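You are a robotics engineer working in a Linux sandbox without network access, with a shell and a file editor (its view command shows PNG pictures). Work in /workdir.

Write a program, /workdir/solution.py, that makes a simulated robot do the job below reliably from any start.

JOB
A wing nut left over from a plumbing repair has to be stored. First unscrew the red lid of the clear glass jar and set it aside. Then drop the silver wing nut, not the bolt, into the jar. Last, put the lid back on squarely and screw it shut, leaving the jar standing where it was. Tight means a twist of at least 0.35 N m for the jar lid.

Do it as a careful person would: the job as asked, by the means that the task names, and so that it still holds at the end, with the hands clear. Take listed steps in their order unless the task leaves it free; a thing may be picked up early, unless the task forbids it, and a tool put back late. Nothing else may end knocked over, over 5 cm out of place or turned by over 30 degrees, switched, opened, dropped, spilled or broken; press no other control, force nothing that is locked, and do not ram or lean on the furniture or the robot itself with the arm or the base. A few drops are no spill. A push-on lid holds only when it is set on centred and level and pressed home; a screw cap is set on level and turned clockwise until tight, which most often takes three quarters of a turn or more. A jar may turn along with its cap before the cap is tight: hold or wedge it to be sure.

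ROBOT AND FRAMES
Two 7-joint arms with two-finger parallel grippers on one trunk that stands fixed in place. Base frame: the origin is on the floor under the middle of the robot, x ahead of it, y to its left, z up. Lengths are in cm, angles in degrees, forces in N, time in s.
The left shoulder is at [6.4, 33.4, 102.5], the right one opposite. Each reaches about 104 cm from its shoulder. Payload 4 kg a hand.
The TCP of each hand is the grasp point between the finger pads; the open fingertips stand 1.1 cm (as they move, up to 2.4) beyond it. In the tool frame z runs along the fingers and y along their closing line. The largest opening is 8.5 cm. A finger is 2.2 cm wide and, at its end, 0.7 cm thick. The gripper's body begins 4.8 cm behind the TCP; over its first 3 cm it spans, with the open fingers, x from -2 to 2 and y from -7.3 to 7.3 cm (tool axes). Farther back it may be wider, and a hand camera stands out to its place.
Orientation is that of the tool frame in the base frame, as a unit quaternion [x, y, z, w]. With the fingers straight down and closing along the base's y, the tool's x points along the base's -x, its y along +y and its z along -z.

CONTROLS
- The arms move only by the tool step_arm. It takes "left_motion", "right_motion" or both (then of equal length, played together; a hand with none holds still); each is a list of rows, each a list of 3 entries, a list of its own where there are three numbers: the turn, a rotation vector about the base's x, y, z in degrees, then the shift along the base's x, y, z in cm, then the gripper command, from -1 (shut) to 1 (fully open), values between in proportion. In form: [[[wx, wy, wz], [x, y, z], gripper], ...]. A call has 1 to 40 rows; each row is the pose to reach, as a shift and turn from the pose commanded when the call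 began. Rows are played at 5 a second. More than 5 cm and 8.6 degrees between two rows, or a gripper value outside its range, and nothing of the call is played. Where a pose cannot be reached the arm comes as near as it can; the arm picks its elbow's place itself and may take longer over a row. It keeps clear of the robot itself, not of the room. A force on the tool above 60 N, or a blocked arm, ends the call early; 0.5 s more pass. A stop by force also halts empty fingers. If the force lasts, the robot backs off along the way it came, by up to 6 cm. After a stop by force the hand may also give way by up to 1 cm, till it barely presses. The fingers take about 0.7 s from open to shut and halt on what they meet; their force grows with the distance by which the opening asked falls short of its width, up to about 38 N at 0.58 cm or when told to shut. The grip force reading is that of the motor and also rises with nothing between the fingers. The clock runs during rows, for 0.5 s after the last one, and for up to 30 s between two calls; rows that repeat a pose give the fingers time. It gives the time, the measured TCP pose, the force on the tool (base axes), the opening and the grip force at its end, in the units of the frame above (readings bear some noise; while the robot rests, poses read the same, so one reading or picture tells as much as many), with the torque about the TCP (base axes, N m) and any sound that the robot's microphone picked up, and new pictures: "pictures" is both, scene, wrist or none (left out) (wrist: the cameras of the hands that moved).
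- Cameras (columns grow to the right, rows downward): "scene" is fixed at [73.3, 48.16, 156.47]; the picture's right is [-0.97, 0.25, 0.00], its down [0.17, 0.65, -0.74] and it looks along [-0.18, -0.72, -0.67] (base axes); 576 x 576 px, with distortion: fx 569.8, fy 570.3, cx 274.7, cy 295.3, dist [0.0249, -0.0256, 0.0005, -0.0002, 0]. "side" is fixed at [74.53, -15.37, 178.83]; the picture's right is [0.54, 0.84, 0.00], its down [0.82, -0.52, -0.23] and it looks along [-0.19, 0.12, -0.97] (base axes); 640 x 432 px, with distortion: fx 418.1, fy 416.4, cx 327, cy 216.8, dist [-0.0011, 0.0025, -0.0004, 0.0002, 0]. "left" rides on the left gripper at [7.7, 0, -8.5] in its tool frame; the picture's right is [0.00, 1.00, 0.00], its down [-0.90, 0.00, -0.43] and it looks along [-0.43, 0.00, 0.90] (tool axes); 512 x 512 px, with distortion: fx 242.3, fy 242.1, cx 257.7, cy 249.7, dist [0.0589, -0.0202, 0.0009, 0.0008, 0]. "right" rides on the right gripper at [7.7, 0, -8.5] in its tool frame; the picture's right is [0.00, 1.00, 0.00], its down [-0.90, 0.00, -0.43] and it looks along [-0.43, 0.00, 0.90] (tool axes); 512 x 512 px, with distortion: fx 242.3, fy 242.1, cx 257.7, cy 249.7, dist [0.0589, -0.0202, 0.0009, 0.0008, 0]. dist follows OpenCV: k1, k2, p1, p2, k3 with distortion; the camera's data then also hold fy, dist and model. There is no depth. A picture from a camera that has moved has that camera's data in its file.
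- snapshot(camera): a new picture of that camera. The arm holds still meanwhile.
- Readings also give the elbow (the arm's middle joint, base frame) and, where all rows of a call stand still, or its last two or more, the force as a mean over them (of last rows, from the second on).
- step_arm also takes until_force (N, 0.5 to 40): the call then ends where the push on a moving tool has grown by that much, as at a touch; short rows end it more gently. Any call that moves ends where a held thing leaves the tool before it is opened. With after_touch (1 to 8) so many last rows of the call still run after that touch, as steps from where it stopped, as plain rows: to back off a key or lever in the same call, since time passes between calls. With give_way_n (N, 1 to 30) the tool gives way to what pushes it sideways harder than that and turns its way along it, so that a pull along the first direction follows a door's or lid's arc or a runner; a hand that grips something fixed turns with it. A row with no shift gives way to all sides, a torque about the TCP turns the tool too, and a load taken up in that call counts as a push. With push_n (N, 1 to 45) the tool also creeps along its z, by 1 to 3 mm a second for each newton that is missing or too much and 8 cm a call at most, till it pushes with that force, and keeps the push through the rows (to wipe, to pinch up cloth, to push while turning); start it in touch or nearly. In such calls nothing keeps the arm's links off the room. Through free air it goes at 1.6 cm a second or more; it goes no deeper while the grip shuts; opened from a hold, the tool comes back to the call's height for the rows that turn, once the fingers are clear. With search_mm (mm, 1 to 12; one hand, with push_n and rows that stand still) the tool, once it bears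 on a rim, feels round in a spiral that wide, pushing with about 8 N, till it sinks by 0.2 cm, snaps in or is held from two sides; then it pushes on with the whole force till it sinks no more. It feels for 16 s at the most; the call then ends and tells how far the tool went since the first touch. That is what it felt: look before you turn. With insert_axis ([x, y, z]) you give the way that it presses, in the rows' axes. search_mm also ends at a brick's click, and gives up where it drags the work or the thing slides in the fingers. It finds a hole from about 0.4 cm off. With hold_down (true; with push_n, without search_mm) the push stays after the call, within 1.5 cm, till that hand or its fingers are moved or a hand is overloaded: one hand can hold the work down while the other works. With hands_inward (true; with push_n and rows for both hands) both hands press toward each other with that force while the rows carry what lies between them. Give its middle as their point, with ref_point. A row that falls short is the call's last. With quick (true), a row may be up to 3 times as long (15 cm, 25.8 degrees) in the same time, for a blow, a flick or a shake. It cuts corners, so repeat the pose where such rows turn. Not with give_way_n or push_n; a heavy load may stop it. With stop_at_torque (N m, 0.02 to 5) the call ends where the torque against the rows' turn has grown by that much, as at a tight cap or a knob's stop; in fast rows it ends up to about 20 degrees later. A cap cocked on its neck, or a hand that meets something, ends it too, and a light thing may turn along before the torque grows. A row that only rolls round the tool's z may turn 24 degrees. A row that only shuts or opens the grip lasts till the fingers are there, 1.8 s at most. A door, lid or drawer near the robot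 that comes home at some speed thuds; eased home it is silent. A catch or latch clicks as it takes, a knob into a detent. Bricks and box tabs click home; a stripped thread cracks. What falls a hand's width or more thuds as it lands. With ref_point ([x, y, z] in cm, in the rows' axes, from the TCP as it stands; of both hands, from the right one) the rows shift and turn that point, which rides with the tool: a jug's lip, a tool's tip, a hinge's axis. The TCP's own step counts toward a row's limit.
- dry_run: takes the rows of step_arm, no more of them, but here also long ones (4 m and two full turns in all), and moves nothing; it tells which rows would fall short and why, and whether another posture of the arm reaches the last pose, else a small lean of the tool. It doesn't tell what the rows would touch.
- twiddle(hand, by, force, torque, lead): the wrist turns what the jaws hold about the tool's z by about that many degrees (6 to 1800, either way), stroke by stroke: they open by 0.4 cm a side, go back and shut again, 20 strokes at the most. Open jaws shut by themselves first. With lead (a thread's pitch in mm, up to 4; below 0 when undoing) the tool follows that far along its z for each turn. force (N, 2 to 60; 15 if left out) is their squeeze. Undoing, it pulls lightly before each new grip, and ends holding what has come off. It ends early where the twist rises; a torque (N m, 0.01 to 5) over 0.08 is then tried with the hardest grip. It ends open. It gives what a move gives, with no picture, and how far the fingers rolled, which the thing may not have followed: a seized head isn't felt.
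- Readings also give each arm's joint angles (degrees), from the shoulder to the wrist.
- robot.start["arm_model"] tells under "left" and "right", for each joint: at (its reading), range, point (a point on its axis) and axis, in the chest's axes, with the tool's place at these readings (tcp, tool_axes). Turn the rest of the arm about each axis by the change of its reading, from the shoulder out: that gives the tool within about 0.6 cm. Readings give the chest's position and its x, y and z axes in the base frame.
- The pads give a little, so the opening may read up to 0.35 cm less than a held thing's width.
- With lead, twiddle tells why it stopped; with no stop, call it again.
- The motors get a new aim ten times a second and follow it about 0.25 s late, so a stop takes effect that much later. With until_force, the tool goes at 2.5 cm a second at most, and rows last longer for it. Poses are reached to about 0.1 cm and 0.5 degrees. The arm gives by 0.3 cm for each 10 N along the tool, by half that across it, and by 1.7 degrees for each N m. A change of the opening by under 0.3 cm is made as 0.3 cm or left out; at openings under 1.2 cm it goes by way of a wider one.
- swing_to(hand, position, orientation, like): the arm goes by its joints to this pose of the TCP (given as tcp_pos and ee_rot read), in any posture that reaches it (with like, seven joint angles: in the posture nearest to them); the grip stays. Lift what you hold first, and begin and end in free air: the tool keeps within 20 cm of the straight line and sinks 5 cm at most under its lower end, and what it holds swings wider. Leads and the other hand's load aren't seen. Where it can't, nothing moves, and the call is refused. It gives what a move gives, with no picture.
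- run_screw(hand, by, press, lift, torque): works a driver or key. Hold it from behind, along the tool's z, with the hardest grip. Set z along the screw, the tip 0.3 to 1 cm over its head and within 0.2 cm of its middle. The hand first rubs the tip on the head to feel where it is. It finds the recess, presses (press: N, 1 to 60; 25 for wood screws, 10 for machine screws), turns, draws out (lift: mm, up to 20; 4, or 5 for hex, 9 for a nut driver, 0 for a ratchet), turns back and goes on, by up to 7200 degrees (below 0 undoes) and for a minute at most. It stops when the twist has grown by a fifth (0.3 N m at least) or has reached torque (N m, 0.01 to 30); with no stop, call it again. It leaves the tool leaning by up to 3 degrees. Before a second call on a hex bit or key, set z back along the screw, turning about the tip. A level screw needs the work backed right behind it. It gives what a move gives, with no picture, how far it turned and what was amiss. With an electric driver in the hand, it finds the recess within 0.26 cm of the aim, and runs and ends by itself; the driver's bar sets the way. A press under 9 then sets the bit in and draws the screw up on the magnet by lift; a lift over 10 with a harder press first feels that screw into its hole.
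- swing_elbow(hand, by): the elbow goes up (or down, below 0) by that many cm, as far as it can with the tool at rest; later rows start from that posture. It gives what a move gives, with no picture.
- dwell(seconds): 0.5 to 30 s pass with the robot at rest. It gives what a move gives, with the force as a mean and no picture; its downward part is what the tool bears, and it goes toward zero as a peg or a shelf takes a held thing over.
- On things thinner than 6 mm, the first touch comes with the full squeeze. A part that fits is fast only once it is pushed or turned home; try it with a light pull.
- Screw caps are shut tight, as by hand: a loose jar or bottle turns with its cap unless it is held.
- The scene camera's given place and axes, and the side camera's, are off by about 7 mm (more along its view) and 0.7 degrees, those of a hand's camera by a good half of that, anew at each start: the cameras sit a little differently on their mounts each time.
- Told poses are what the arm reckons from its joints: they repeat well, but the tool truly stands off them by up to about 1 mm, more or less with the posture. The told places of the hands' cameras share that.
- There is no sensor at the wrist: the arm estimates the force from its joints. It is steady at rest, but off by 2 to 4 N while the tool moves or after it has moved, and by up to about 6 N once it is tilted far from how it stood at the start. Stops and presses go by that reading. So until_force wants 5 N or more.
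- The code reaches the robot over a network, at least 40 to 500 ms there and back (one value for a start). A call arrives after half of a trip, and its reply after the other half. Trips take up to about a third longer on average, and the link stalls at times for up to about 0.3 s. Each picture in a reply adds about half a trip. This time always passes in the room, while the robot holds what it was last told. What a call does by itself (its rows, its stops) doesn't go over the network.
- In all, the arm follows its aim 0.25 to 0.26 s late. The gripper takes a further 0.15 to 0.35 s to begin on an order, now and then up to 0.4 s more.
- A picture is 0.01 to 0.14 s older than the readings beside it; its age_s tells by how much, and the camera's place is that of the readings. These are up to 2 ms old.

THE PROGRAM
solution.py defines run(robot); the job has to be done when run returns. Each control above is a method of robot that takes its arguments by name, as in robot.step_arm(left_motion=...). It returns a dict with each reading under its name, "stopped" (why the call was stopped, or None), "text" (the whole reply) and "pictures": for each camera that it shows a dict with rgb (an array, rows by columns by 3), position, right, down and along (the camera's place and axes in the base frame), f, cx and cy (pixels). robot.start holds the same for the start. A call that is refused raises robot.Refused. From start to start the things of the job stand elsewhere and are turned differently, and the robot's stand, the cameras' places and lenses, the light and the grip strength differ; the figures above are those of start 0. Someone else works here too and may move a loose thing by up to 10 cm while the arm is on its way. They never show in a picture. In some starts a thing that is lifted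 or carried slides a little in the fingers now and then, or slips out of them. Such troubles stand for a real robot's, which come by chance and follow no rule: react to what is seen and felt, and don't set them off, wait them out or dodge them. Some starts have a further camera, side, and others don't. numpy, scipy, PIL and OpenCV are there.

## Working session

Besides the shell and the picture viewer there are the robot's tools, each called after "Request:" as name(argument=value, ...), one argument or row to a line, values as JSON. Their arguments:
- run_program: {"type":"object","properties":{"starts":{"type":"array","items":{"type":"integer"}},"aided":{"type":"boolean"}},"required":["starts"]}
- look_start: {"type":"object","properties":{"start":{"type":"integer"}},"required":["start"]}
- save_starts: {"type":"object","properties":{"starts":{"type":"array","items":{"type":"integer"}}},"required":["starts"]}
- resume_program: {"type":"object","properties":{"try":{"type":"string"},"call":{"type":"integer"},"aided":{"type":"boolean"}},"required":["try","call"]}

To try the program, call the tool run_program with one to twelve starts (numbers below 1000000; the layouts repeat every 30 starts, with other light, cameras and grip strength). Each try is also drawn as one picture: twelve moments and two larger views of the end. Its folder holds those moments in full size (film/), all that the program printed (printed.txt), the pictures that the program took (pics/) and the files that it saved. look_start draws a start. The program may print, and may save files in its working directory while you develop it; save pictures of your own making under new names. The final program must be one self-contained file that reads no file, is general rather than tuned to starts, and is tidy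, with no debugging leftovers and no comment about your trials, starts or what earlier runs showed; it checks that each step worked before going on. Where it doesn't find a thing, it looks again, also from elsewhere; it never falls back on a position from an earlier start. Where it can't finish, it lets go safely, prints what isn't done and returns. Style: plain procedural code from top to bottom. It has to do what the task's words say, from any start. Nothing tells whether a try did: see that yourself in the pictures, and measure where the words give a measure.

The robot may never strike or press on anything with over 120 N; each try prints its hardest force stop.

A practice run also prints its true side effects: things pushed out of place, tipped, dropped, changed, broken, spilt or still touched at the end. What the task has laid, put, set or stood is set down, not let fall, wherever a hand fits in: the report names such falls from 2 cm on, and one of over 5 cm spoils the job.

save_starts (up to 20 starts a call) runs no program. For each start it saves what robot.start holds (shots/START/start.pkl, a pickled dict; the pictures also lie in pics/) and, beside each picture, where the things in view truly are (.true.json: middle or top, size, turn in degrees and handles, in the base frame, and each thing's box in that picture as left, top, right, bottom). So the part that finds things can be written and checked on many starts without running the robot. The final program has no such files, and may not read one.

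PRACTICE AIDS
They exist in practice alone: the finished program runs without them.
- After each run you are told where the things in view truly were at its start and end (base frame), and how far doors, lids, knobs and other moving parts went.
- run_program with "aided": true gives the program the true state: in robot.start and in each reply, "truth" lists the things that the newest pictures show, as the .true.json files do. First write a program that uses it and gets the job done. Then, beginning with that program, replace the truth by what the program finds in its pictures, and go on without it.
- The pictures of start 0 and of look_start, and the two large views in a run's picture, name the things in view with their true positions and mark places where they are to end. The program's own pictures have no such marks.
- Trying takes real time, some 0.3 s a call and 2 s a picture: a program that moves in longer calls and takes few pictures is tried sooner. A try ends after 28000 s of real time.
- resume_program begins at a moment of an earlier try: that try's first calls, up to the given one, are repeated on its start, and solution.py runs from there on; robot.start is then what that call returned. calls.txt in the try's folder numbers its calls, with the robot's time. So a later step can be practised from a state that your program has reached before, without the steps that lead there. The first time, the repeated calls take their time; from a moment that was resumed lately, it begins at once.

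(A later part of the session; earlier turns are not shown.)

```bash
cd /workdir && wc -l src/*.py && cat dev/build.sh && cat src/a_head.py src/b_camera.py src/c_lid.py
```

```text
   65 src/a_head.py
   87 src/b_camera.py
  137 src/c_lid.py
  134 src/d_top.py
  263 src/e_model.py
  151 src/f_move.py
  289 src/g_jar.py
  237 src/h_lid.py
  135 src/i_nut.py
   36 src/j_run.py
 1534 total
#!/bin/bash
# usage: build.sh [dev_main.py]   (no argument: the final program)
cd /workdir
if [ "$1" = final ]; then cat src/*.py | grep -v '# DEV' > solution.py
elif [ -n "$1" ]; then cat src/*.py "$1" > solution.py
else cat src/*.py > solution.py; fi
python3 -m py_compile solution.py && wc -l solution.py
"""Store a wing nut in a screw-top glass jar.

The right hand holds the jar from the side, and brings it within reach of the left hand if need be.
The left hand unscrews the lid, sets it aside, fetches the nut and screws the lid back on.
Lengths are in cm, angles in degrees, forces in N and twists in N m, all in the base frame.
"""
import cv2
import numpy as np
from scipy.optimize import least_squares
from scipy.spatial.distance import cdist
from scipy.spatial.transform import Rotation

# Sizes of the things. A red collar stays on the jar's neck; with the lid on, the two look like one taller lid.
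JAR_RADIUS, JAR_HEIGHT, CLOSED_HEIGHT = 3.6, 9.8, 10.1
LID_RADIUS, LID_HEIGHT, THREAD_PITCH = 3.0, 1.5, 0.3
COLLAR_RADIUS, COLLAR_LEVEL, LID_AND_COLLAR = 3.02, 8.45, 2.0
HUB_WIDTH, HUB_HEIGHT, HUB_RING = 1.2, 0.9, 0.47
BRUSH_HEIGHT = 7.8
# The cabinet's top, its distance from the walls behind it and to its right, and the ledge that overhangs it.
TOP_SIZE = np.array([42.0, 66.0])
BACK_GAP, SIDE_GAP, LEDGE_DEPTH, LEDGE_HEIGHT = 1.5, 15.0, 8.5, 38.0
# The robot.
SHOULDER = {"left": np.array([6.4, 33.4, 102.5]), "right": np.array([6.4, -33.4, 102.5])}
UPPER_ARM, FOREARM, WRIST_LENGTH, LONGEST_SPAN = 42.1, 31.4, 30.9, 72.3
FULL_OPENING, CAMERA_PLACE = 8.5, [7.7, 0.0, -8.5]
# How the right hand holds the jar, and how high it carries it: just off the top, or clear of the small parts.
HOLD_HEIGHT, HOLD_TILT, HOLD_SIDE, LOW_LIFT, HIGH_LIFT = 5.2, 78.0, 15.0, 0.8, 2.8
# How the left hand works: its TCP over the lid, the angle of one stroke, its opening round the nut.
LID_GRIP, STROKE, NUT_OPENING = 0.5, 90.0, 4.5
TIGHT = 0.35

UP = np.array([0.0, 0.0, 1.0])
NO_BALLS = np.zeros((0, 4))

state = {}  # the robot: latest readings, grip commands, camera corrections and what the hands hold
world = {}  # what has been seen so far

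def log(*words):  # DEV
    with open("log.txt", "a") as file: print(state["reading"]["time_s"], *[np.round(w, 2) if isinstance(w, (np.ndarray, float)) else w for w in words], file=file)  # DEV

def unit(vector):
    return np.asarray(vector, float) / np.linalg.norm(vector)


def heading(angle):
    return np.array([np.cos(np.radians(angle)), np.sin(np.radians(angle)), 0.0])


def bearing(vector):
    return float(np.degrees(np.arctan2(vector[1], vector[0])))


def about(axis, angle):
    return Rotation.from_rotvec(unit(axis) * np.radians(angle))


def angle_between(a, b):
    return float(np.degrees(np.arccos(np.clip(unit(a) @ unit(b), -1, 1))))


def apart(a, b):
    """Horizontal distance."""
    return float(np.hypot(a[0] - b[0], a[1] - b[1]))


# ---------------------------------------------------------------- cameras

def mount(picture, correction=None):
    """Place and axes (rows: right, down, along) of a picture's camera, with its mounting error taken out."""
    if correction is None:
        correction = state["correction"].get(picture["camera"], np.zeros(6))
    axes = np.array([picture["right"], picture["down"], picture["along"]], float)
    place = np.asarray(picture["position"], float) + correction[:3] @ axes
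    return place, Rotation.from_rotvec(np.radians(correction[3:])).as_matrix() @ axes


def project(picture, points, correction=None):
    place, axes = mount(picture, correction)
    local = (np.asarray(points, float) - place) @ axes.T
    depth = np.maximum(local[..., 2], 0.01)
    x, y = np.clip(local[..., 0] / depth, -1.5, 1.5), np.clip(local[..., 1] / depth, -1.5, 1.5)
    k1, k2, p1, p2, k3 = picture.get("dist", np.zeros(5))
    r2 = x * x + y * y
    radial = 1 + r2 * (k1 + r2 * (k2 + r2 * k3))
    u = x * radial + 2 * p1 * x * y + p2 * (r2 + 2 * x * x)
    v = y * radial + p1 * (r2 + 2 * y * y) + 2 * p2 * x * y
    return np.stack([picture["cx"] + picture["f"] * u, picture["cy"] + picture.get("fy", picture["f"]) * v], -1)


def sight_line(picture, pixel):
    lens = np.array([[picture["f"], 0, picture["cx"]], [0, picture.get("fy", picture["f"]), picture["cy"]], [0, 0, 1]])
    dist = np.asarray(picture.get("dist", np.zeros(5)), float)
    x, y = cv2.undistortPoints(np.array([[pixel]], float), lens, dist)[0, 0]
    return unit(np.array([x, y, 1.0]) @ mount(picture)[1])


def in_picture(picture, pixels, margin=2):
    rows, columns = picture["rgb"].shape[:2]
    return ((pixels >= margin) & (pixels <= np.array([columns, rows]) - 1 - margin)).all(-1)


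def sample(image, pixels):
    pixels = pixels.astype(np.float32)
    return cv2.remap(image, pixels[..., 0], pixels[..., 1], cv2.INTER_LINEAR, borderMode=cv2.BORDER_REPLICATE)


def level_grid(low, high, height, cell):
    x, y = np.meshgrid(np.arange(low[0], high[0], cell), np.arange(low[1], high[1], cell), indexing="ij")
    return np.stack([x, y, np.full_like(x, height)], -1)


def from_above(picture, grid):
    """The picture redrawn on a level grid, and where it covers that grid."""
    pixels = project(picture, grid)
    return sample(picture["rgb"], pixels), in_picture(picture, pixels)


def hidden(picture, grid, balls):
    """Where balls (rows of x, y, z, radius) hide the grid from the camera."""
    place = mount(picture)[0]
    rays = grid[::3, ::3] - place
    rays /= np.linalg.norm(rays, axis=-1, keepdims=True)
    covered = np.zeros(rays.shape[:2], bool)
    for ball in balls:
        distance = np.linalg.norm(ball[:3] - place)
        if distance > ball[3] + 1:
            covered |= rays @ (ball[:3] - place) > np.sqrt(distance ** 2 - ball[3] ** 2)
    return covered.repeat(3, 0).repeat(3, 1)[:grid.shape[0], :grid.shape[1]]


def round_about(values, radius):
    """For each cell, the values at twelve places on a circle round it, in rising order."""
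    offsets = np.round([radius * heading(angle)[:2] for angle in range(0, 360, 30)]).astype(int)
    return np.sort([np.roll(values, offset, (0, 1)) for offset in offsets], 0)


def blur(image, sigma):
    return cv2.GaussianBlur(image, (0, 0), sigma)


def disc(radius):
    return cv2.getStructuringElement(cv2.MORPH_ELLIPSE, (2 * radius + 1, 2 * radius + 1))


def shrink(mask, radius):
    return cv2.erode(mask.astype(np.uint8), disc(radius)) > 0


def grow(mask, radius):
    return cv2.dilate(mask.astype(np.uint8), disc(radius)) > 0


# ---------------------------------------------------------------- seeing the lid

def redness(rgb):
    """Positive on red and pink; about zero on grey and on wood, whether lit or in shadow."""
    return rgb.astype(np.float32) @ np.array([1, -2, 1], np.float32)


def red_mask(rgb):
    smooth = blur(rgb.astype(np.float32), 1.0)
    return redness(smooth) > 14 + 0.07 * smooth.sum(-1)


def rim(centre, radius, axis=UP, count=72):
    across = unit(np.cross(axis, [0.31, 0.95, 0.0]))
    angles = np.linspace(0, 2 * np.pi, count, endpoint=False)[:, None]
    return centre + radius * (np.cos(angles) * across + np.sin(angles) * np.cross(axis, across))


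def lid_outline(picture, top, axis=UP):
    points = np.vstack([rim(top, LID_RADIUS, axis), rim(top - LID_HEIGHT * axis, LID_RADIUS, axis)])
    return cv2.convexHull(project(picture, points).astype(np.float32))


def spot_lid(picture, top_height=None):
    """Rough middle of the lid's top: the red patch that best has the lid's outline, or None."""
    mask = cv2.morphologyEx(red_mask(picture["rgb"]).astype(np.uint8), cv2.MORPH_OPEN, disc(2))
    place = mount(picture)[0]
    best, best_match = None, 0.8
    for contour in cv2.findContours(mask, cv2.RETR_EXTERNAL, cv2.CHAIN_APPROX_NONE)[0]:
        hull = cv2.convexHull(contour.astype(np.float32))
        moments = cv2.moments(hull)
        if moments["m00"] < 120 or not in_picture(picture, hull, 1).all():
            continue
        ray = sight_line(picture, (moments["m10"] / moments["m00"], moments["m01"] / moments["m00"]))
        if ray[2] > -0.1:
            continue
        reach = 40.0
        for _ in range(3):
            outline = lid_outline(picture, place + reach * ray + UP * LID_HEIGHT / 2)
            reach *= np.sqrt(cv2.contourArea(outline) / moments["m00"])
        if top_height is not None:
            reach = (top_height - LID_HEIGHT / 2 - place[2]) / ray[2]
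        top = place + reach * ray + UP * LID_HEIGHT / 2
        outline = lid_outline(picture, top)
        shared = cv2.intersectConvexConvex(outline, hull)[0]
        match = shared / (cv2.contourArea(outline) + moments["m00"] - shared)
        solid = cv2.countNonZero(mask & cv2.fillConvexPoly(np.zeros_like(mask), hull.astype(np.int32), 1))
        if match > best_match and solid > 0.7 * moments["m00"] and 5 < reach < 160:
            best, best_match = top, match
    return best


def spot_collar(picture):
    """Rough middle of the open jar's collar: the place near the jar that best has a red ring of that size round it."""
    cell = 0.15
    grid = level_grid(world["jar"] - 15, world["jar"] + 15, world["table"] + COLLAR_LEVEL, cell)
    image, seen = from_above(picture, grid)
    red = blur(redness(image) * seen, 1.0)
    inner, ring, outer = [round_about(red, (COLLAR_RADIUS + extra) / cell) for extra in (-1.5, -0.15, 0.7)]
    score = np.minimum(ring - np.maximum(inner[6], outer[6]), 30).sum(0)
    return grid[np.unravel_index(score.argmax(), score.shape)]


def red_edges(picture, top, axis, radius, height, span):
    """Points of a red cylinder's outline (radial vector, depth under the top) with the edges seen near them."""
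    place = mount(picture)[0]
    radial = rim(np.zeros(3), 1.0, axis)
    towards = place - top - radius * radial
    facing = (radial * towards).sum(1) > 0
    steep = unit(place - top) @ axis > 0.8 or height == 0
    if (place - top) @ axis < 0.3:
        return np.zeros((0, 3)), np.zeros(0), np.zeros((0, 2)), np.zeros((0, 2))
    radial, depth = radial[~facing | steep], np.where(facing, height, 0.0)[~facing | steep]
    points = top + radius * radial - depth[:, None] * axis
    pixels = project(picture, points)
    tangent = project(picture, points + 0.05 * np.cross(axis, radial)) - pixels
    normal = tangent[:, ::-1] * [1, -1] / (np.linalg.norm(tangent, axis=1, keepdims=True) + 1e-9)
    normal *= np.sign(((project(picture, points + 0.05 * radial) - pixels) * normal).sum(1, keepdims=True))
    reach = 3 + span * picture["f"] / np.linalg.norm(place - top)
    offsets = np.arange(-reach, reach, 0.25)
    profile = sample(blur(redness(picture["rgb"]), 0.8), pixels[:, None] + offsets[:, None] * normal[:, None])
    fall = profile[:, :-12] - profile[:, 12:]
    strongest = fall.max(1, keepdims=True)
    peak = fall.argmax(1)[:, None]
    weight = np.maximum(fall - 0.6 * strongest, 0) * (np.abs(np.arange(fall.shape[1]) - peak) < 12) + 1e-9
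    edges = pixels + normal * ((weight * offsets[6:-6]).sum(1) / weight.sum(1))[:, None]
    inner = np.take_along_axis(profile, peak, 1)[:, 0]
    good = (strongest[:, 0] > 14) & (inner > 14) & in_picture(picture, edges, 4)
    return radial[good], depth[good], edges[good], normal[good]


def fit_red(pictures, top, slack=(3.0, 0.02, 0.01), axis=UP, radius=LID_RADIUS, height=LID_AND_COLLAR, calibrate=None):
    """Fit the lid (or the jar's red collar) to its edges in the pictures; gives (top, axis) or None.

    slack says how far it may lie from the guess: sideways, in height and in tilt. With calibrate, that
    camera's mounting error is fitted as well, which takes pictures from several sides.
    """
    spread = np.array([slack[0], slack[0], slack[1], slack[2], slack[2], 0.3] + [0.4] * 6 * bool(calibrate))
    guess = np.zeros(len(spread))
    if calibrate:
        guess[6:] = state["correction"][calibrate]
    kept = dict(state["correction"])

    def turned(values):
        return Rotation.from_rotvec(np.radians([values[3], values[4], 0.0])).as_matrix()

    def misses(values, found, tilt):
        change = turned(values) @ tilt.T
        errors = []
        for picture, (radial, depth, edges, normal) in zip(pictures, found):
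            points = top + values[:3] + radius * radial @ change.T - depth[:, None] * (turned(values) @ axis)
            pixels = project(picture, points, values[6:] if picture["camera"] == calibrate else None)
            roughness = max(1.0, 0.08 * picture["f"] / np.linalg.norm(mount(picture)[0] - top))
            errors.append(((edges - pixels) * normal).sum(1) / roughness - values[5])
        return np.concatenate(errors)

    def cost(values, found, tilt):
        errors = misses(values, found, tilt)
        return np.r_[np.sign(errors) * np.sqrt(np.log1p(errors ** 2)), values / spread]

    for span in (1.3, 0.7, 0.3, 0.15):
        tilt = turned(guess)
        found = [red_edges(picture, top + guess[:3], tilt @ axis, radius, height, span) for picture in pictures]
        if min(len(edges[0]) for edges in found) < 12:
            state["correction"] = kept
            return None
        guess = least_squares(cost, guess, args=(found, tilt), x_scale=spread, max_nfev=30).x
        if calibrate:
            state["correction"][calibrate] = guess[6:]
    close = np.split(np.abs(misses(guess, found, tilt)) < 1.3, np.cumsum([len(edges[0]) for edges in found])[:-1])
    state["fit"] = (guess.round(2), [(int(c.sum()), len(c)) for c in close])  # DEV
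    if any(hits.sum() < max(16, 0.55 * len(hits)) for hits in close):
        state["correction"] = kept
        return None
    return top + guess[:3], turned(guess) @ axis
```

```bash
cd /workdir && cat src/d_top.py src/e_model.py
```

```text
# ---------------------------------------------------------------- seeing the cabinet's top and what lies on it

def find_top(pictures, foot):
    """Corners (low, high) of the cabinet's top: the bright rectangle round the jar's foot."""
    cell = 0.25
    size = np.round(TOP_SIZE / cell).astype(int)
    grid = level_grid(foot[:2] - TOP_SIZE, foot[:2] + TOP_SIZE, foot[2], cell)
    rise = np.zeros((2,) + grid.shape[:2], np.float32)
    for picture in pictures:
        image, seen = from_above(picture, grid)
        tone = np.log(blur(image[..., 0].astype(np.float32), 0.8) + 10)
        for way in (0, 1):
            rise[way] += np.tanh((np.roll(tone, -2, way) - np.roll(tone, 2, way)) / 0.3) * shrink(seen, 3)
    ends, sides = np.cumsum(rise[0], 1), np.cumsum(rise[1], 0)
    ends, sides = ends[:, size[1]:] - ends[:, :-size[1]], sides[size[0]:] - sides[:-size[0]]
    score = ends[:-size[0]] - ends[size[0]:] + sides[:, :-size[1]] - sides[:, size[1]:]
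    low = grid[np.unravel_index(score.argmax(), score.shape)][:2]
    state["top_score"] = score.max() / len(pictures) / (2 * size.sum())  # DEV
    return low, low + TOP_SIZE


def find_brush(picture):
    """Balls round the tall red thing that isn't the lid."""
    grid = level_grid(world["low"], world["high"], world["table"] + BRUSH_HEIGHT - 1, 0.3)
    image, seen = from_above(picture, grid)
    red = shrink(red_mask(image) & seen & ~hidden(picture, grid, jar_balls(world["jar"]) + [0, 0, 0, 1.5]), 1)
    tops = grid[::4, ::4][red[::4, ::4]]
    return np.vstack([balls_at(tops - UP * depth, 1.3) for depth in (0.0, 2.4, 4.8)])


def top_view(picture, cell, low, high):
    """A grid at the height of small parts, the picture's log colours on it, and where nothing stands in the way."""
    grid = level_grid(low, high, world["table"] + HUB_HEIGHT, cell)
    image, seen = from_above(picture, grid)
    covers = np.vstack([picture["arms"], world["brush"], jar_balls(world["jar"])]) + [0, 0, 0, 0.5]
    seen &= ~hidden(picture, grid, covers) & ~grow(red_mask(image), round(0.6 / cell))
    return grid, np.log(image.astype(np.float32) + 8), seen


def dips(values, length):
    """How far each cell lies under its surroundings, for hollows shorter than length in every direction."""
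    slant = np.eye(length * 5 // 7 | 1)
    lines = [np.ones((1, length)), np.ones((length, 1)), slant, slant[::-1]]
    return np.min([cv2.morphologyEx(values, cv2.MORPH_CLOSE, line.astype(np.uint8)) for line in lines], 0) - values


def fine_detail(tone, seen):
    """Local contrast in blue, in which metal stands out and wood is plain."""
    return blur(np.abs(blur(tone[..., 2], 0.8) - blur(tone[..., 2], 3.0)) * seen, 2.0)


def without_lines(values, length):
    """Take out what runs on for this many cells along x or y, as edges, joints and grain do."""
    for line in ((1, length), (length, 1)):
        values = values - cv2.morphologyEx(values, cv2.MORPH_OPEN, np.ones(line, np.uint8))
    return values


def note_parts(picture):
    """Bring the list of small metal parts up to date wherever this picture shows the top; likeliest nut first."""
    cell = 0.15
    grid, tone, seen = top_view(picture, cell, world["low"] + [1.5, 0.7], world["high"] - 0.7)
    seen = shrink(seen, 3)
    detail = without_lines(fine_detail(tone, seen), round(10 / cell))
    darkness = dips(blur(tone.mean(-1), 1.2), 15) * seen
    count, labels = cv2.connectedComponents((detail > 0.04).astype(np.uint8))
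    fresh = []
    for label in range(1, count):
        inside = labels == label
        cells, dark = grid[inside], darkness[inside]
        width, length = sorted(cv2.minAreaRect(cells[:, :2].astype(np.float32))[1])
        area = len(cells) * cell ** 2
        if area > 1.2 and width > 0.9 and length < 14 and dark.max() > (0.2 if area < 5 else 0.13):
            fresh.append({"at": cells[dark.argmax()], "middle": cells.mean(0),
                          "whole": seen[grow(inside, 2)].all(),
                          "balls": balls_at(grid[::4, ::4][inside[::4, ::4]], 1.0),
                          "promise": dark.max() - 0.2 * np.clip(length - 5.0, 0, 1.5)})
    plain = grid[shrink(seen & (detail < 0.12), 12)]
    kept = [part for part in world["parts"] if not (np.abs(plain - part["at"])[:, :2].max(1) < cell).any()
            and not any(new["whole"] and apart(part["middle"], new["middle"]) < 2.0 for new in fresh)]
    world["parts"] = sorted(kept + fresh, key=lambda part: -part["promise"])


def find_hub(picture, near):
    """Middle of a standing nut (a black hole in a grey ring) close to a given place, or None."""
    cell = 0.05
    grid, tone, seen = top_view(picture, cell, near[:2] - 2.5, near[:2] + 2.5)
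    light, colour = blur(tone.mean(-1), 1.5), blur(tone[..., 0] - tone[..., 2], 1.5)
    ring_light, ring_colour = round_about(light, HUB_RING / cell)[2], round_about(colour, HUB_RING / cell)[-3]
    hole = blur((ring_light - blur(light, 2.0)) * seen, 1.5)[10:-10, 10:-10]
    at = tuple(np.add(np.unravel_index(hole.argmax(), hole.shape), 10))
    greyness = 1 - ring_colour[at] / max(np.median(colour), 0.2)
    state["hub"] = (round(float(hole.max()), 2), round(float(greyness), 2))  # DEV
    return grid[at] if hole.max() > 0.5 and hole.max() + greyness > 0.95 else None


def wing_direction(picture, hub):
    """Bearing of a standing nut's wings, which show as two thin ridges on either side of the hub."""
    tone = np.log(blur(picture["rgb"].astype(np.float32), 0.6) + 8)
    radii = np.linspace(0.8, 1.8, 11)[:, None, None]
    across = np.arange(-7, 8)[:, None] * 0.05
    sides = []
    for angle in range(0, 360, 3):
        points = hub + radii * heading(angle) + across * heading(angle + 90) + UP * 0.65 * (radii - 0.7)
        profile = sample(tone, project(picture, points))
        left, middle, right = profile[:, :-10], profile[:, 5:-5], profile[:, 10:]
        ridge = np.abs(2 * middle - left - right) - np.abs(left - right)
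        sides.append(np.sqrt(np.maximum(ridge, 0).mean(-1).max(-1)).mean())
    both = np.multiply(sides[:60], sides[60:])
    return 3.0 * (both + np.roll(both, 1) + np.roll(both, -1)).argmax()


def find_fallen_nut(picture, near):
    """Middle and long way of the thing close to a given place if it has the size of a nut on its side, else None."""
    cell = 0.1
    low, high = np.maximum(near[:2] - 7, world["low"] + 0.3), np.minimum(near[:2] + 7, world["high"] - 0.3)
    grid, tone, seen = top_view(picture, cell, low, high)
    ground = cv2.medianBlur(np.clip(tone * 45, 0, 255).astype(np.uint8), 41) / np.float32(45)
    red, green, blue = cv2.split(blur(tone - ground, 0.8))
    odd = np.abs(green) + 3 * np.maximum(np.minimum(green - red, -red), 0) + np.maximum(blue - green, 0)
    odd = without_lines(odd * seen, round(8.5 / cell))
    distance = np.linalg.norm((grid - near)[..., :2], axis=-1)
    close = distance < distance.min() + 1.5
    mask = shrink(grow(odd > max(0.4 * np.percentile(odd[close], 85), 0.12), 2), 4)
    labels = cv2.connectedComponents(grow(mask, 2).astype(np.uint8))[1]
    inside = labels == np.bincount(labels[close], minlength=2)[1:].argmax() + 1
    cells = grid[inside]
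    state["fallen"] = (len(cells) * cell ** 2, len(cells) and cdist(cells, cells).max(), bool((grow(inside, 2) & ~seen).any()), inside, tone)  # DEV
    if not 3.3 < len(cells) * cell ** 2 < 7.5 or (grow(inside, 2) & ~seen).any():
        return None
    long_way = np.linalg.eigh(np.cov(cells[:, :2].T))[1][:, 1]
    return (cells.mean(0), bearing(long_way)) if 2.6 < np.ptp(cells[:, :2] @ long_way) < 4.9 else None


# ---------------------------------------------------------------- reach and room: arms and things as balls

def frame(azimuth, tilt=0.0):
    """Tool orientation: fingers leaning from straight down towards the azimuth, camera on the upper side."""
    return Rotation.from_euler("ZYZ", [azimuth, 180 - tilt, 180], degrees=True)


def fingertip(width):
    """How far the fingertips stand beyond the TCP at this opening."""
    return float(np.interp(width, [1.2, 4.2, 6.1, FULL_OPENING], [2.4, 2.15, 1.8, 1.1]))


def wrist_and_elbow(hand, position, rotation):
    wrist = position - rotation.apply([0, 0, WRIST_LENGTH])
    span = wrist - SHOULDER[hand]
    length = np.linalg.norm(span)
    along = min((UPPER_ARM ** 2 - FOREARM ** 2 + length ** 2) / (2 * length), UPPER_ARM)
    upward = unit(UP - span * span[2] / length ** 2)
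    return wrist, SHOULDER[hand] + span * along / length + upward * np.sqrt(UPPER_ARM ** 2 - along ** 2)


def spare_reach(hand, position, rotation):
    """Roughly how many cm a pose lies inside the arm's working range; negative outside it."""
    wrist, elbow = wrist_and_elbow(hand, position, rotation)
    span = np.linalg.norm(wrist - SHOULDER[hand])
    bend = angle_between(wrist - elbow, rotation.apply(UP))
    return min(LONGEST_SPAN - span, span - 26, wrist[0] - 20, (114 - bend) / 2, (bend - 10) / 2)


def tipped(position, rotation, angle):
    """An orientation of the left hand with its fingers tipped away from the shoulder."""
    return about(np.cross(position - SHOULDER["left"], UP), angle) * rotation


def leaned(position, rotation):
    """The left hand's orientation, tipped just enough to reach a position with ease and to stay off the ledge."""
    best = (-np.inf, rotation)
    for angle in range(0, 61, 3):
        lean = tipped(position, rotation, angle)
        ease = min(spare_reach("left", position, lean), room(arm_balls("left", position, lean), NO_BALLS))
        if ease >= 1.0:
            return lean
        best = max(best, (ease, lean), key=lambda entry: entry[0])
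    return best[1]


def balls_at(centres, radius):
    centres = np.reshape(centres, (-1, 3))
    return np.c_[centres, np.full(len(centres), radius)]


def arm_balls(hand, position, rotation, width=FULL_OPENING, load=NO_BALLS, elbow=None):
    """The hand with its camera, its load (given in the tool's frame) and the forearm."""
    finger, knuckle, tip = width / 2 + 0.4, 3.0 + 0.26 * width, fingertip(width)
    half = [[0, finger, tip - 0.6, 1.0], [0, finger + 0.2, tip - 2.2, 1.2], [0, knuckle - 0.3, -3.6, 1.9],
            [0, knuckle, -6.6, 2.2], [0, 2.2, -7.6, 2.6], [-4.1, 1.2, -9.6, 1.4], [8.1, 0.7, -9.9, 2.1],
            [5.8, 2.6, -15.3, 2.4]]
    middle = [[4.6, 0, -11.2, 2.0], [0, 0, -11.5, 3.8]] + [[0, 0, z, 4.6] for z in (-16.5, -21, -26)]
    balls = np.vstack([half, np.multiply(half, [1, -1, 1, 1]), middle, load])
    balls[:, :3] = position + rotation.apply(balls[:, :3])
    wrist, likely_elbow = wrist_and_elbow(hand, position, rotation)
    return np.vstack([balls, np.linspace([*wrist, 5.0], [*(likely_elbow if elbow is None else elbow), 6.5], 7)])


def jar_balls(foot):
    return balls_at(foot + np.outer([1.5, 4.5, 7.3], UP), 3.9)


def lid_balls(top):
    return balls_at(np.vstack([rim(top, 2.3, count=10), top]) - UP * LID_HEIGHT / 2, 1.0)


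def clutter(but=None):
    """All that lies on the top besides the jar, leaving out the small part (or the lid) at a given place."""
    things = [(part["at"], part["balls"]) for part in world["parts"]]
    if world["lid"] is not None:
        things.append((world["lid"], lid_balls(world["lid"])))
    return np.vstack([world["brush"]] + [balls for at, balls in things if but is None or apart(at, but) > 1.5])


def room(balls, obstacles):
    """Smallest gap from some balls to the obstacles, the walls and the ledge."""
    x, y, z, radius = balls.T
    back, side = world["high"][0], world["low"][1]
    ledge = np.hypot(np.maximum(back - LEDGE_DEPTH - x, 0), np.maximum(world["table"] + LEDGE_HEIGHT - z, 0))
    gaps = np.min([back + BACK_GAP - x, y - side + SIDE_GAP, ledge], 0)
    if len(obstacles):
        gaps = np.minimum(gaps, (cdist(balls[:, :3], obstacles[:, :3]) - obstacles[:, 3]).min(1))
    return float((gaps - radius).min())


def edge_distance(place):
    return float(min((place[:2] - world["low"]).min(), (world["high"] - place[:2]).min()))


def between(start, end, count):
    """Poses on the straight way from one pose to another."""
    spin = (end[1] * start[1].inv()).as_rotvec()
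    return [(start[0] + part * (end[0] - start[0]), Rotation.from_rotvec(part * spin) * start[1])
            for part in np.linspace(0, 1, count)]


# ---------------------------------------------------------------- choosing places and grips

def lack(value, wanted, least):
    """A cost that is nil from the wanted value up, and prohibitive under the least."""
    return 3 * (max(wanted - value, 0) / (wanted - least)) ** 2 + 50 * (value < least)


def cheapest(options, further_cost):
    """The (cost, option) that is least once further_cost, which is slow to work out, has been added."""
    best = (np.inf, None)
    for cost, option in sorted(options, key=lambda entry: entry[0]):
        if cost >= min(best[0], 50):
            break
        cost += further_cost(*option)
        if cost < best[0]:
            best = (cost, option)
    return best


def hold_pose(foot, azimuth):
    return foot + UP * HOLD_HEIGHT, frame(azimuth, HOLD_TILT)


def holder_balls(foot, azimuth):
    return np.vstack([jar_balls(foot), arm_balls("right", *hold_pose(foot, azimuth))])


def hold_cost(foot, azimuth):
    position, rotation = hold_pose(foot, azimuth)
    spare = min(spare_reach("right", position + shift, rotation) for shift in (0, 12 * UP - 4 * heading(azimuth)))
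    gap = room(arm_balls("right", position, rotation), clutter())
    return lack(spare, 6, 0) + lack(gap, 2.0, -0.3)


def choose_way(foot, azimuth, goal, goal_azimuth):
    """Cost and (halfway place, azimuth there, lift) for carrying the jar round what is in the way, or else over it."""
    ends = [holder_balls(foot, azimuth), holder_balls(goal, goal_azimuth)]
    options = []
    for part in (0.5, 0.25, 0.75):
        for offset in range(-18, 19, 3):
            via = foot + part * (goal - foot) + offset * heading(bearing(goal - foot) + 90)
            side = azimuth + part * (goal_azimuth - azimuth)
            cost = lack(edge_distance(via) - JAR_RADIUS, 3, 1) + lack(spare_reach("right", *hold_pose(via, side)), 3, 0)
            cost += (apart(foot, via) + apart(via, goal) - apart(foot, goal)) / 15
            options += [(cost, (via, side, LOW_LIFT)), (cost + 6, (via, side, HIGH_LIFT))]

    def crowding(via, side, lift):
        obstacles = (clutter() if lift == LOW_LIFT else world["brush"]) - [0, 0, lift, 0]
        way = np.vstack([np.vstack(np.linspace(end, holder_balls(via, side), 10)) for end in ends])
        return lack(room(way, obstacles) - min(room(np.vstack(ends), obstacles), 1.8), 0, -1.3)

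    return cheapest(options, crowding)


def pinch_pose(middle, azimuth, tilt, width):
    """Pose from which the fingers, shut to this width, take a low thing by their tips and just miss the top."""
    rotation = frame(azimuth, tilt)
    position = middle - rotation.apply([-0.7 * min(tilt / 25, 1), 0, fingertip(width) - 0.4])
    position[2] = world["table"] + 0.15 - rotation.apply([-1.1, 0, fingertip(width)])[2]
    return position, rotation


def dip_pose(foot, side, off_centre=0.0):
    """Pose that has the left hand's shut fingertips, with the nut, just inside the jar's neck."""
    mouth = foot + UP * JAR_HEIGHT
    rotation = leaned(mouth + 5 * UP, frame(side))
    return mouth - rotation.apply([off_centre / 2, 0, fingertip(HUB_WIDTH) - 1.0]), rotation


def skew(azimuth, long_way):
    """Angle from a thing's long way (None for a round thing) to the hand's azimuth, between -90 and 90."""
    return (azimuth - (long_way or 0) + 90) % 180 - 90


def choose_pinch(middle, width, opened, obstacles, long_way=None, failed=()):
    """Cost and (azimuth, tilt) of the best grip on a low thing, across its long way and unlike grips that failed."""
    outward = bearing(middle - SHOULDER["left"])
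    options = []
    for azimuth in outward + np.arange(-90, 91, 10):
        cost = abs(azimuth - outward) / 180 + sum(abs(skew(azimuth, long_way) - old) < 15 for old in failed) / 2
        if long_way is not None:
            cost += lack(-abs(skew(azimuth, long_way)), -10, -60)
        for tilt in range(0, 61, 5):
            position, rotation = pinch_pose(middle, azimuth, tilt, width)
            spare = min(spare_reach("left", position + UP * lift, rotation) for lift in (0, 4))
            options.append((cost + lack(spare, 2, 0) + tilt / 30, (azimuth, tilt)))
    return cheapest(options, lambda azimuth, tilt: lack(
        room(arm_balls("left", *pinch_pose(middle, azimuth, tilt, width), opened), obstacles), 2.5, 0))


def free_spots(height, rim_radius, lean=0):
    """Places on the top with their costs, for the left hand to work on at this height and tipped by no more."""
    grid = level_grid(world["low"] + rim_radius + 1.2, world["high"], world["table"], 1.6).reshape(-1, 3)
    grid[:, 1] += world["high"][1] - rim_radius - 1.2 - grid[:, 1].max()
    return [(spot_cost(spot, height, rim_radius, lean), spot) for spot in grid]


def spot_cost(spot, height, rim_radius, lean):
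    spare = spare_reach("left", spot + UP * height, tipped(spot, frame(0), lean))
    return lack(spare, 2.5, 0) + lack(edge_distance(spot) - rim_radius, 5, 1)


def choose_lid_spot(foot, obstacles, spots):
    """Cost and (place, hand's azimuth) for setting the lid aside while the jar stands at foot."""
    options = [(cost + apart(spot, foot) / 40 + lack(apart(spot, world["nut"]), 12, 6.5), (spot,))
               for cost, spot in spots if cost < 50 and apart(spot, foot) > 8]
    yaws = {}

    def crowding(spot):
        top = spot + UP * LID_HEIGHT
        gap = min(room(lid_balls(top), obstacles), room(arm_balls("left", top + 12 * UP, frame(0)), NO_BALLS))
        if gap < 1:
            return 50
        cost, yaws[tuple(spot)] = min((lack(min(gap, room(arm_balls("left", top + 0.5 * UP, frame(yaw)), obstacles)), 4, 1)
                                       + abs(yaw) / 200, yaw) for yaw in range(-80, 81, 20))
        return cost

    cost, option = cheapest(options, crowding)
    return (cost, (option[0], yaws[tuple(option[0])])) if cost < 50 else (50, None)


def choose_work_spot(foot, azimuth, target, keep_clear, lean):
    """Where the jar is to stand, and from which side it is held, for the left hand to get at it and at a target.

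    Work on the lid takes an upright hand; to drop the nut in, the hand may lean.
    """
    height = CLOSED_HEIGHT + 2.4
    lid_spots = free_spots(LID_HEIGHT + 1, LID_RADIUS)
    options = [(spot_cost(foot, height, JAR_RADIUS, lean) + lack(apart(foot, target), 15, 6), (foot, azimuth))]
    for cost, spot in free_spots(height, JAR_RADIUS, lean):
        cost += 1.0 + apart(spot, foot) / 25 + lack(apart(spot, target), 15, 6)
        options += [(cost + abs(side - HOLD_SIDE) / 40, (spot, side)) for side in range(-30, 46, 15)]

    def crowding(spot, side):
        cost = hold_cost(spot, side) + lack(room(holder_balls(spot, side), keep_clear), 7, 0)
        above = spot + UP * (height + 4)
        cost += lack(room(arm_balls("left", above, tipped(above, frame(side), lean)), NO_BALLS), 5, 1)
        if spot is not foot:
            cost += lack(room(jar_balls(spot), clutter()), 3, 0.8)
        if cost < 50 and lean:
            dipped = arm_balls("left", *dip_pose(spot, side), HUB_WIDTH)
            cost += lack(room(dipped, arm_balls("right", *hold_pose(spot, side))), 1.5, 0)
        if cost < 50 and not world["open"]:
            obstacles = np.vstack([clutter(), holder_balls(spot, side) + [0, 0, 0, 0.6]])
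            cost += max(choose_lid_spot(spot, obstacles, lid_spots)[0] - 1, 0)
        if cost < 50 and spot is not foot:
            cost += choose_way(foot, azimuth, spot, side)[0]
        return cost

    cost, option = cheapest(options, crowding)
    state["work_cost"] = cost  # DEV
    return option if cost < 50 else None


def room_for_nut():
    """The core of the space that the left hand will need over the nut, whichever way that is turned."""
    position, outward = world["nut"] + UP, bearing(world["nut"] - SHOULDER["left"])
    hands = [arm_balls("left", position, leaned(position, frame(outward + turn)), NUT_OPENING) for turn in (-45, 45)]
    return np.vstack(hands) - [0, 0, 0, 4]
```

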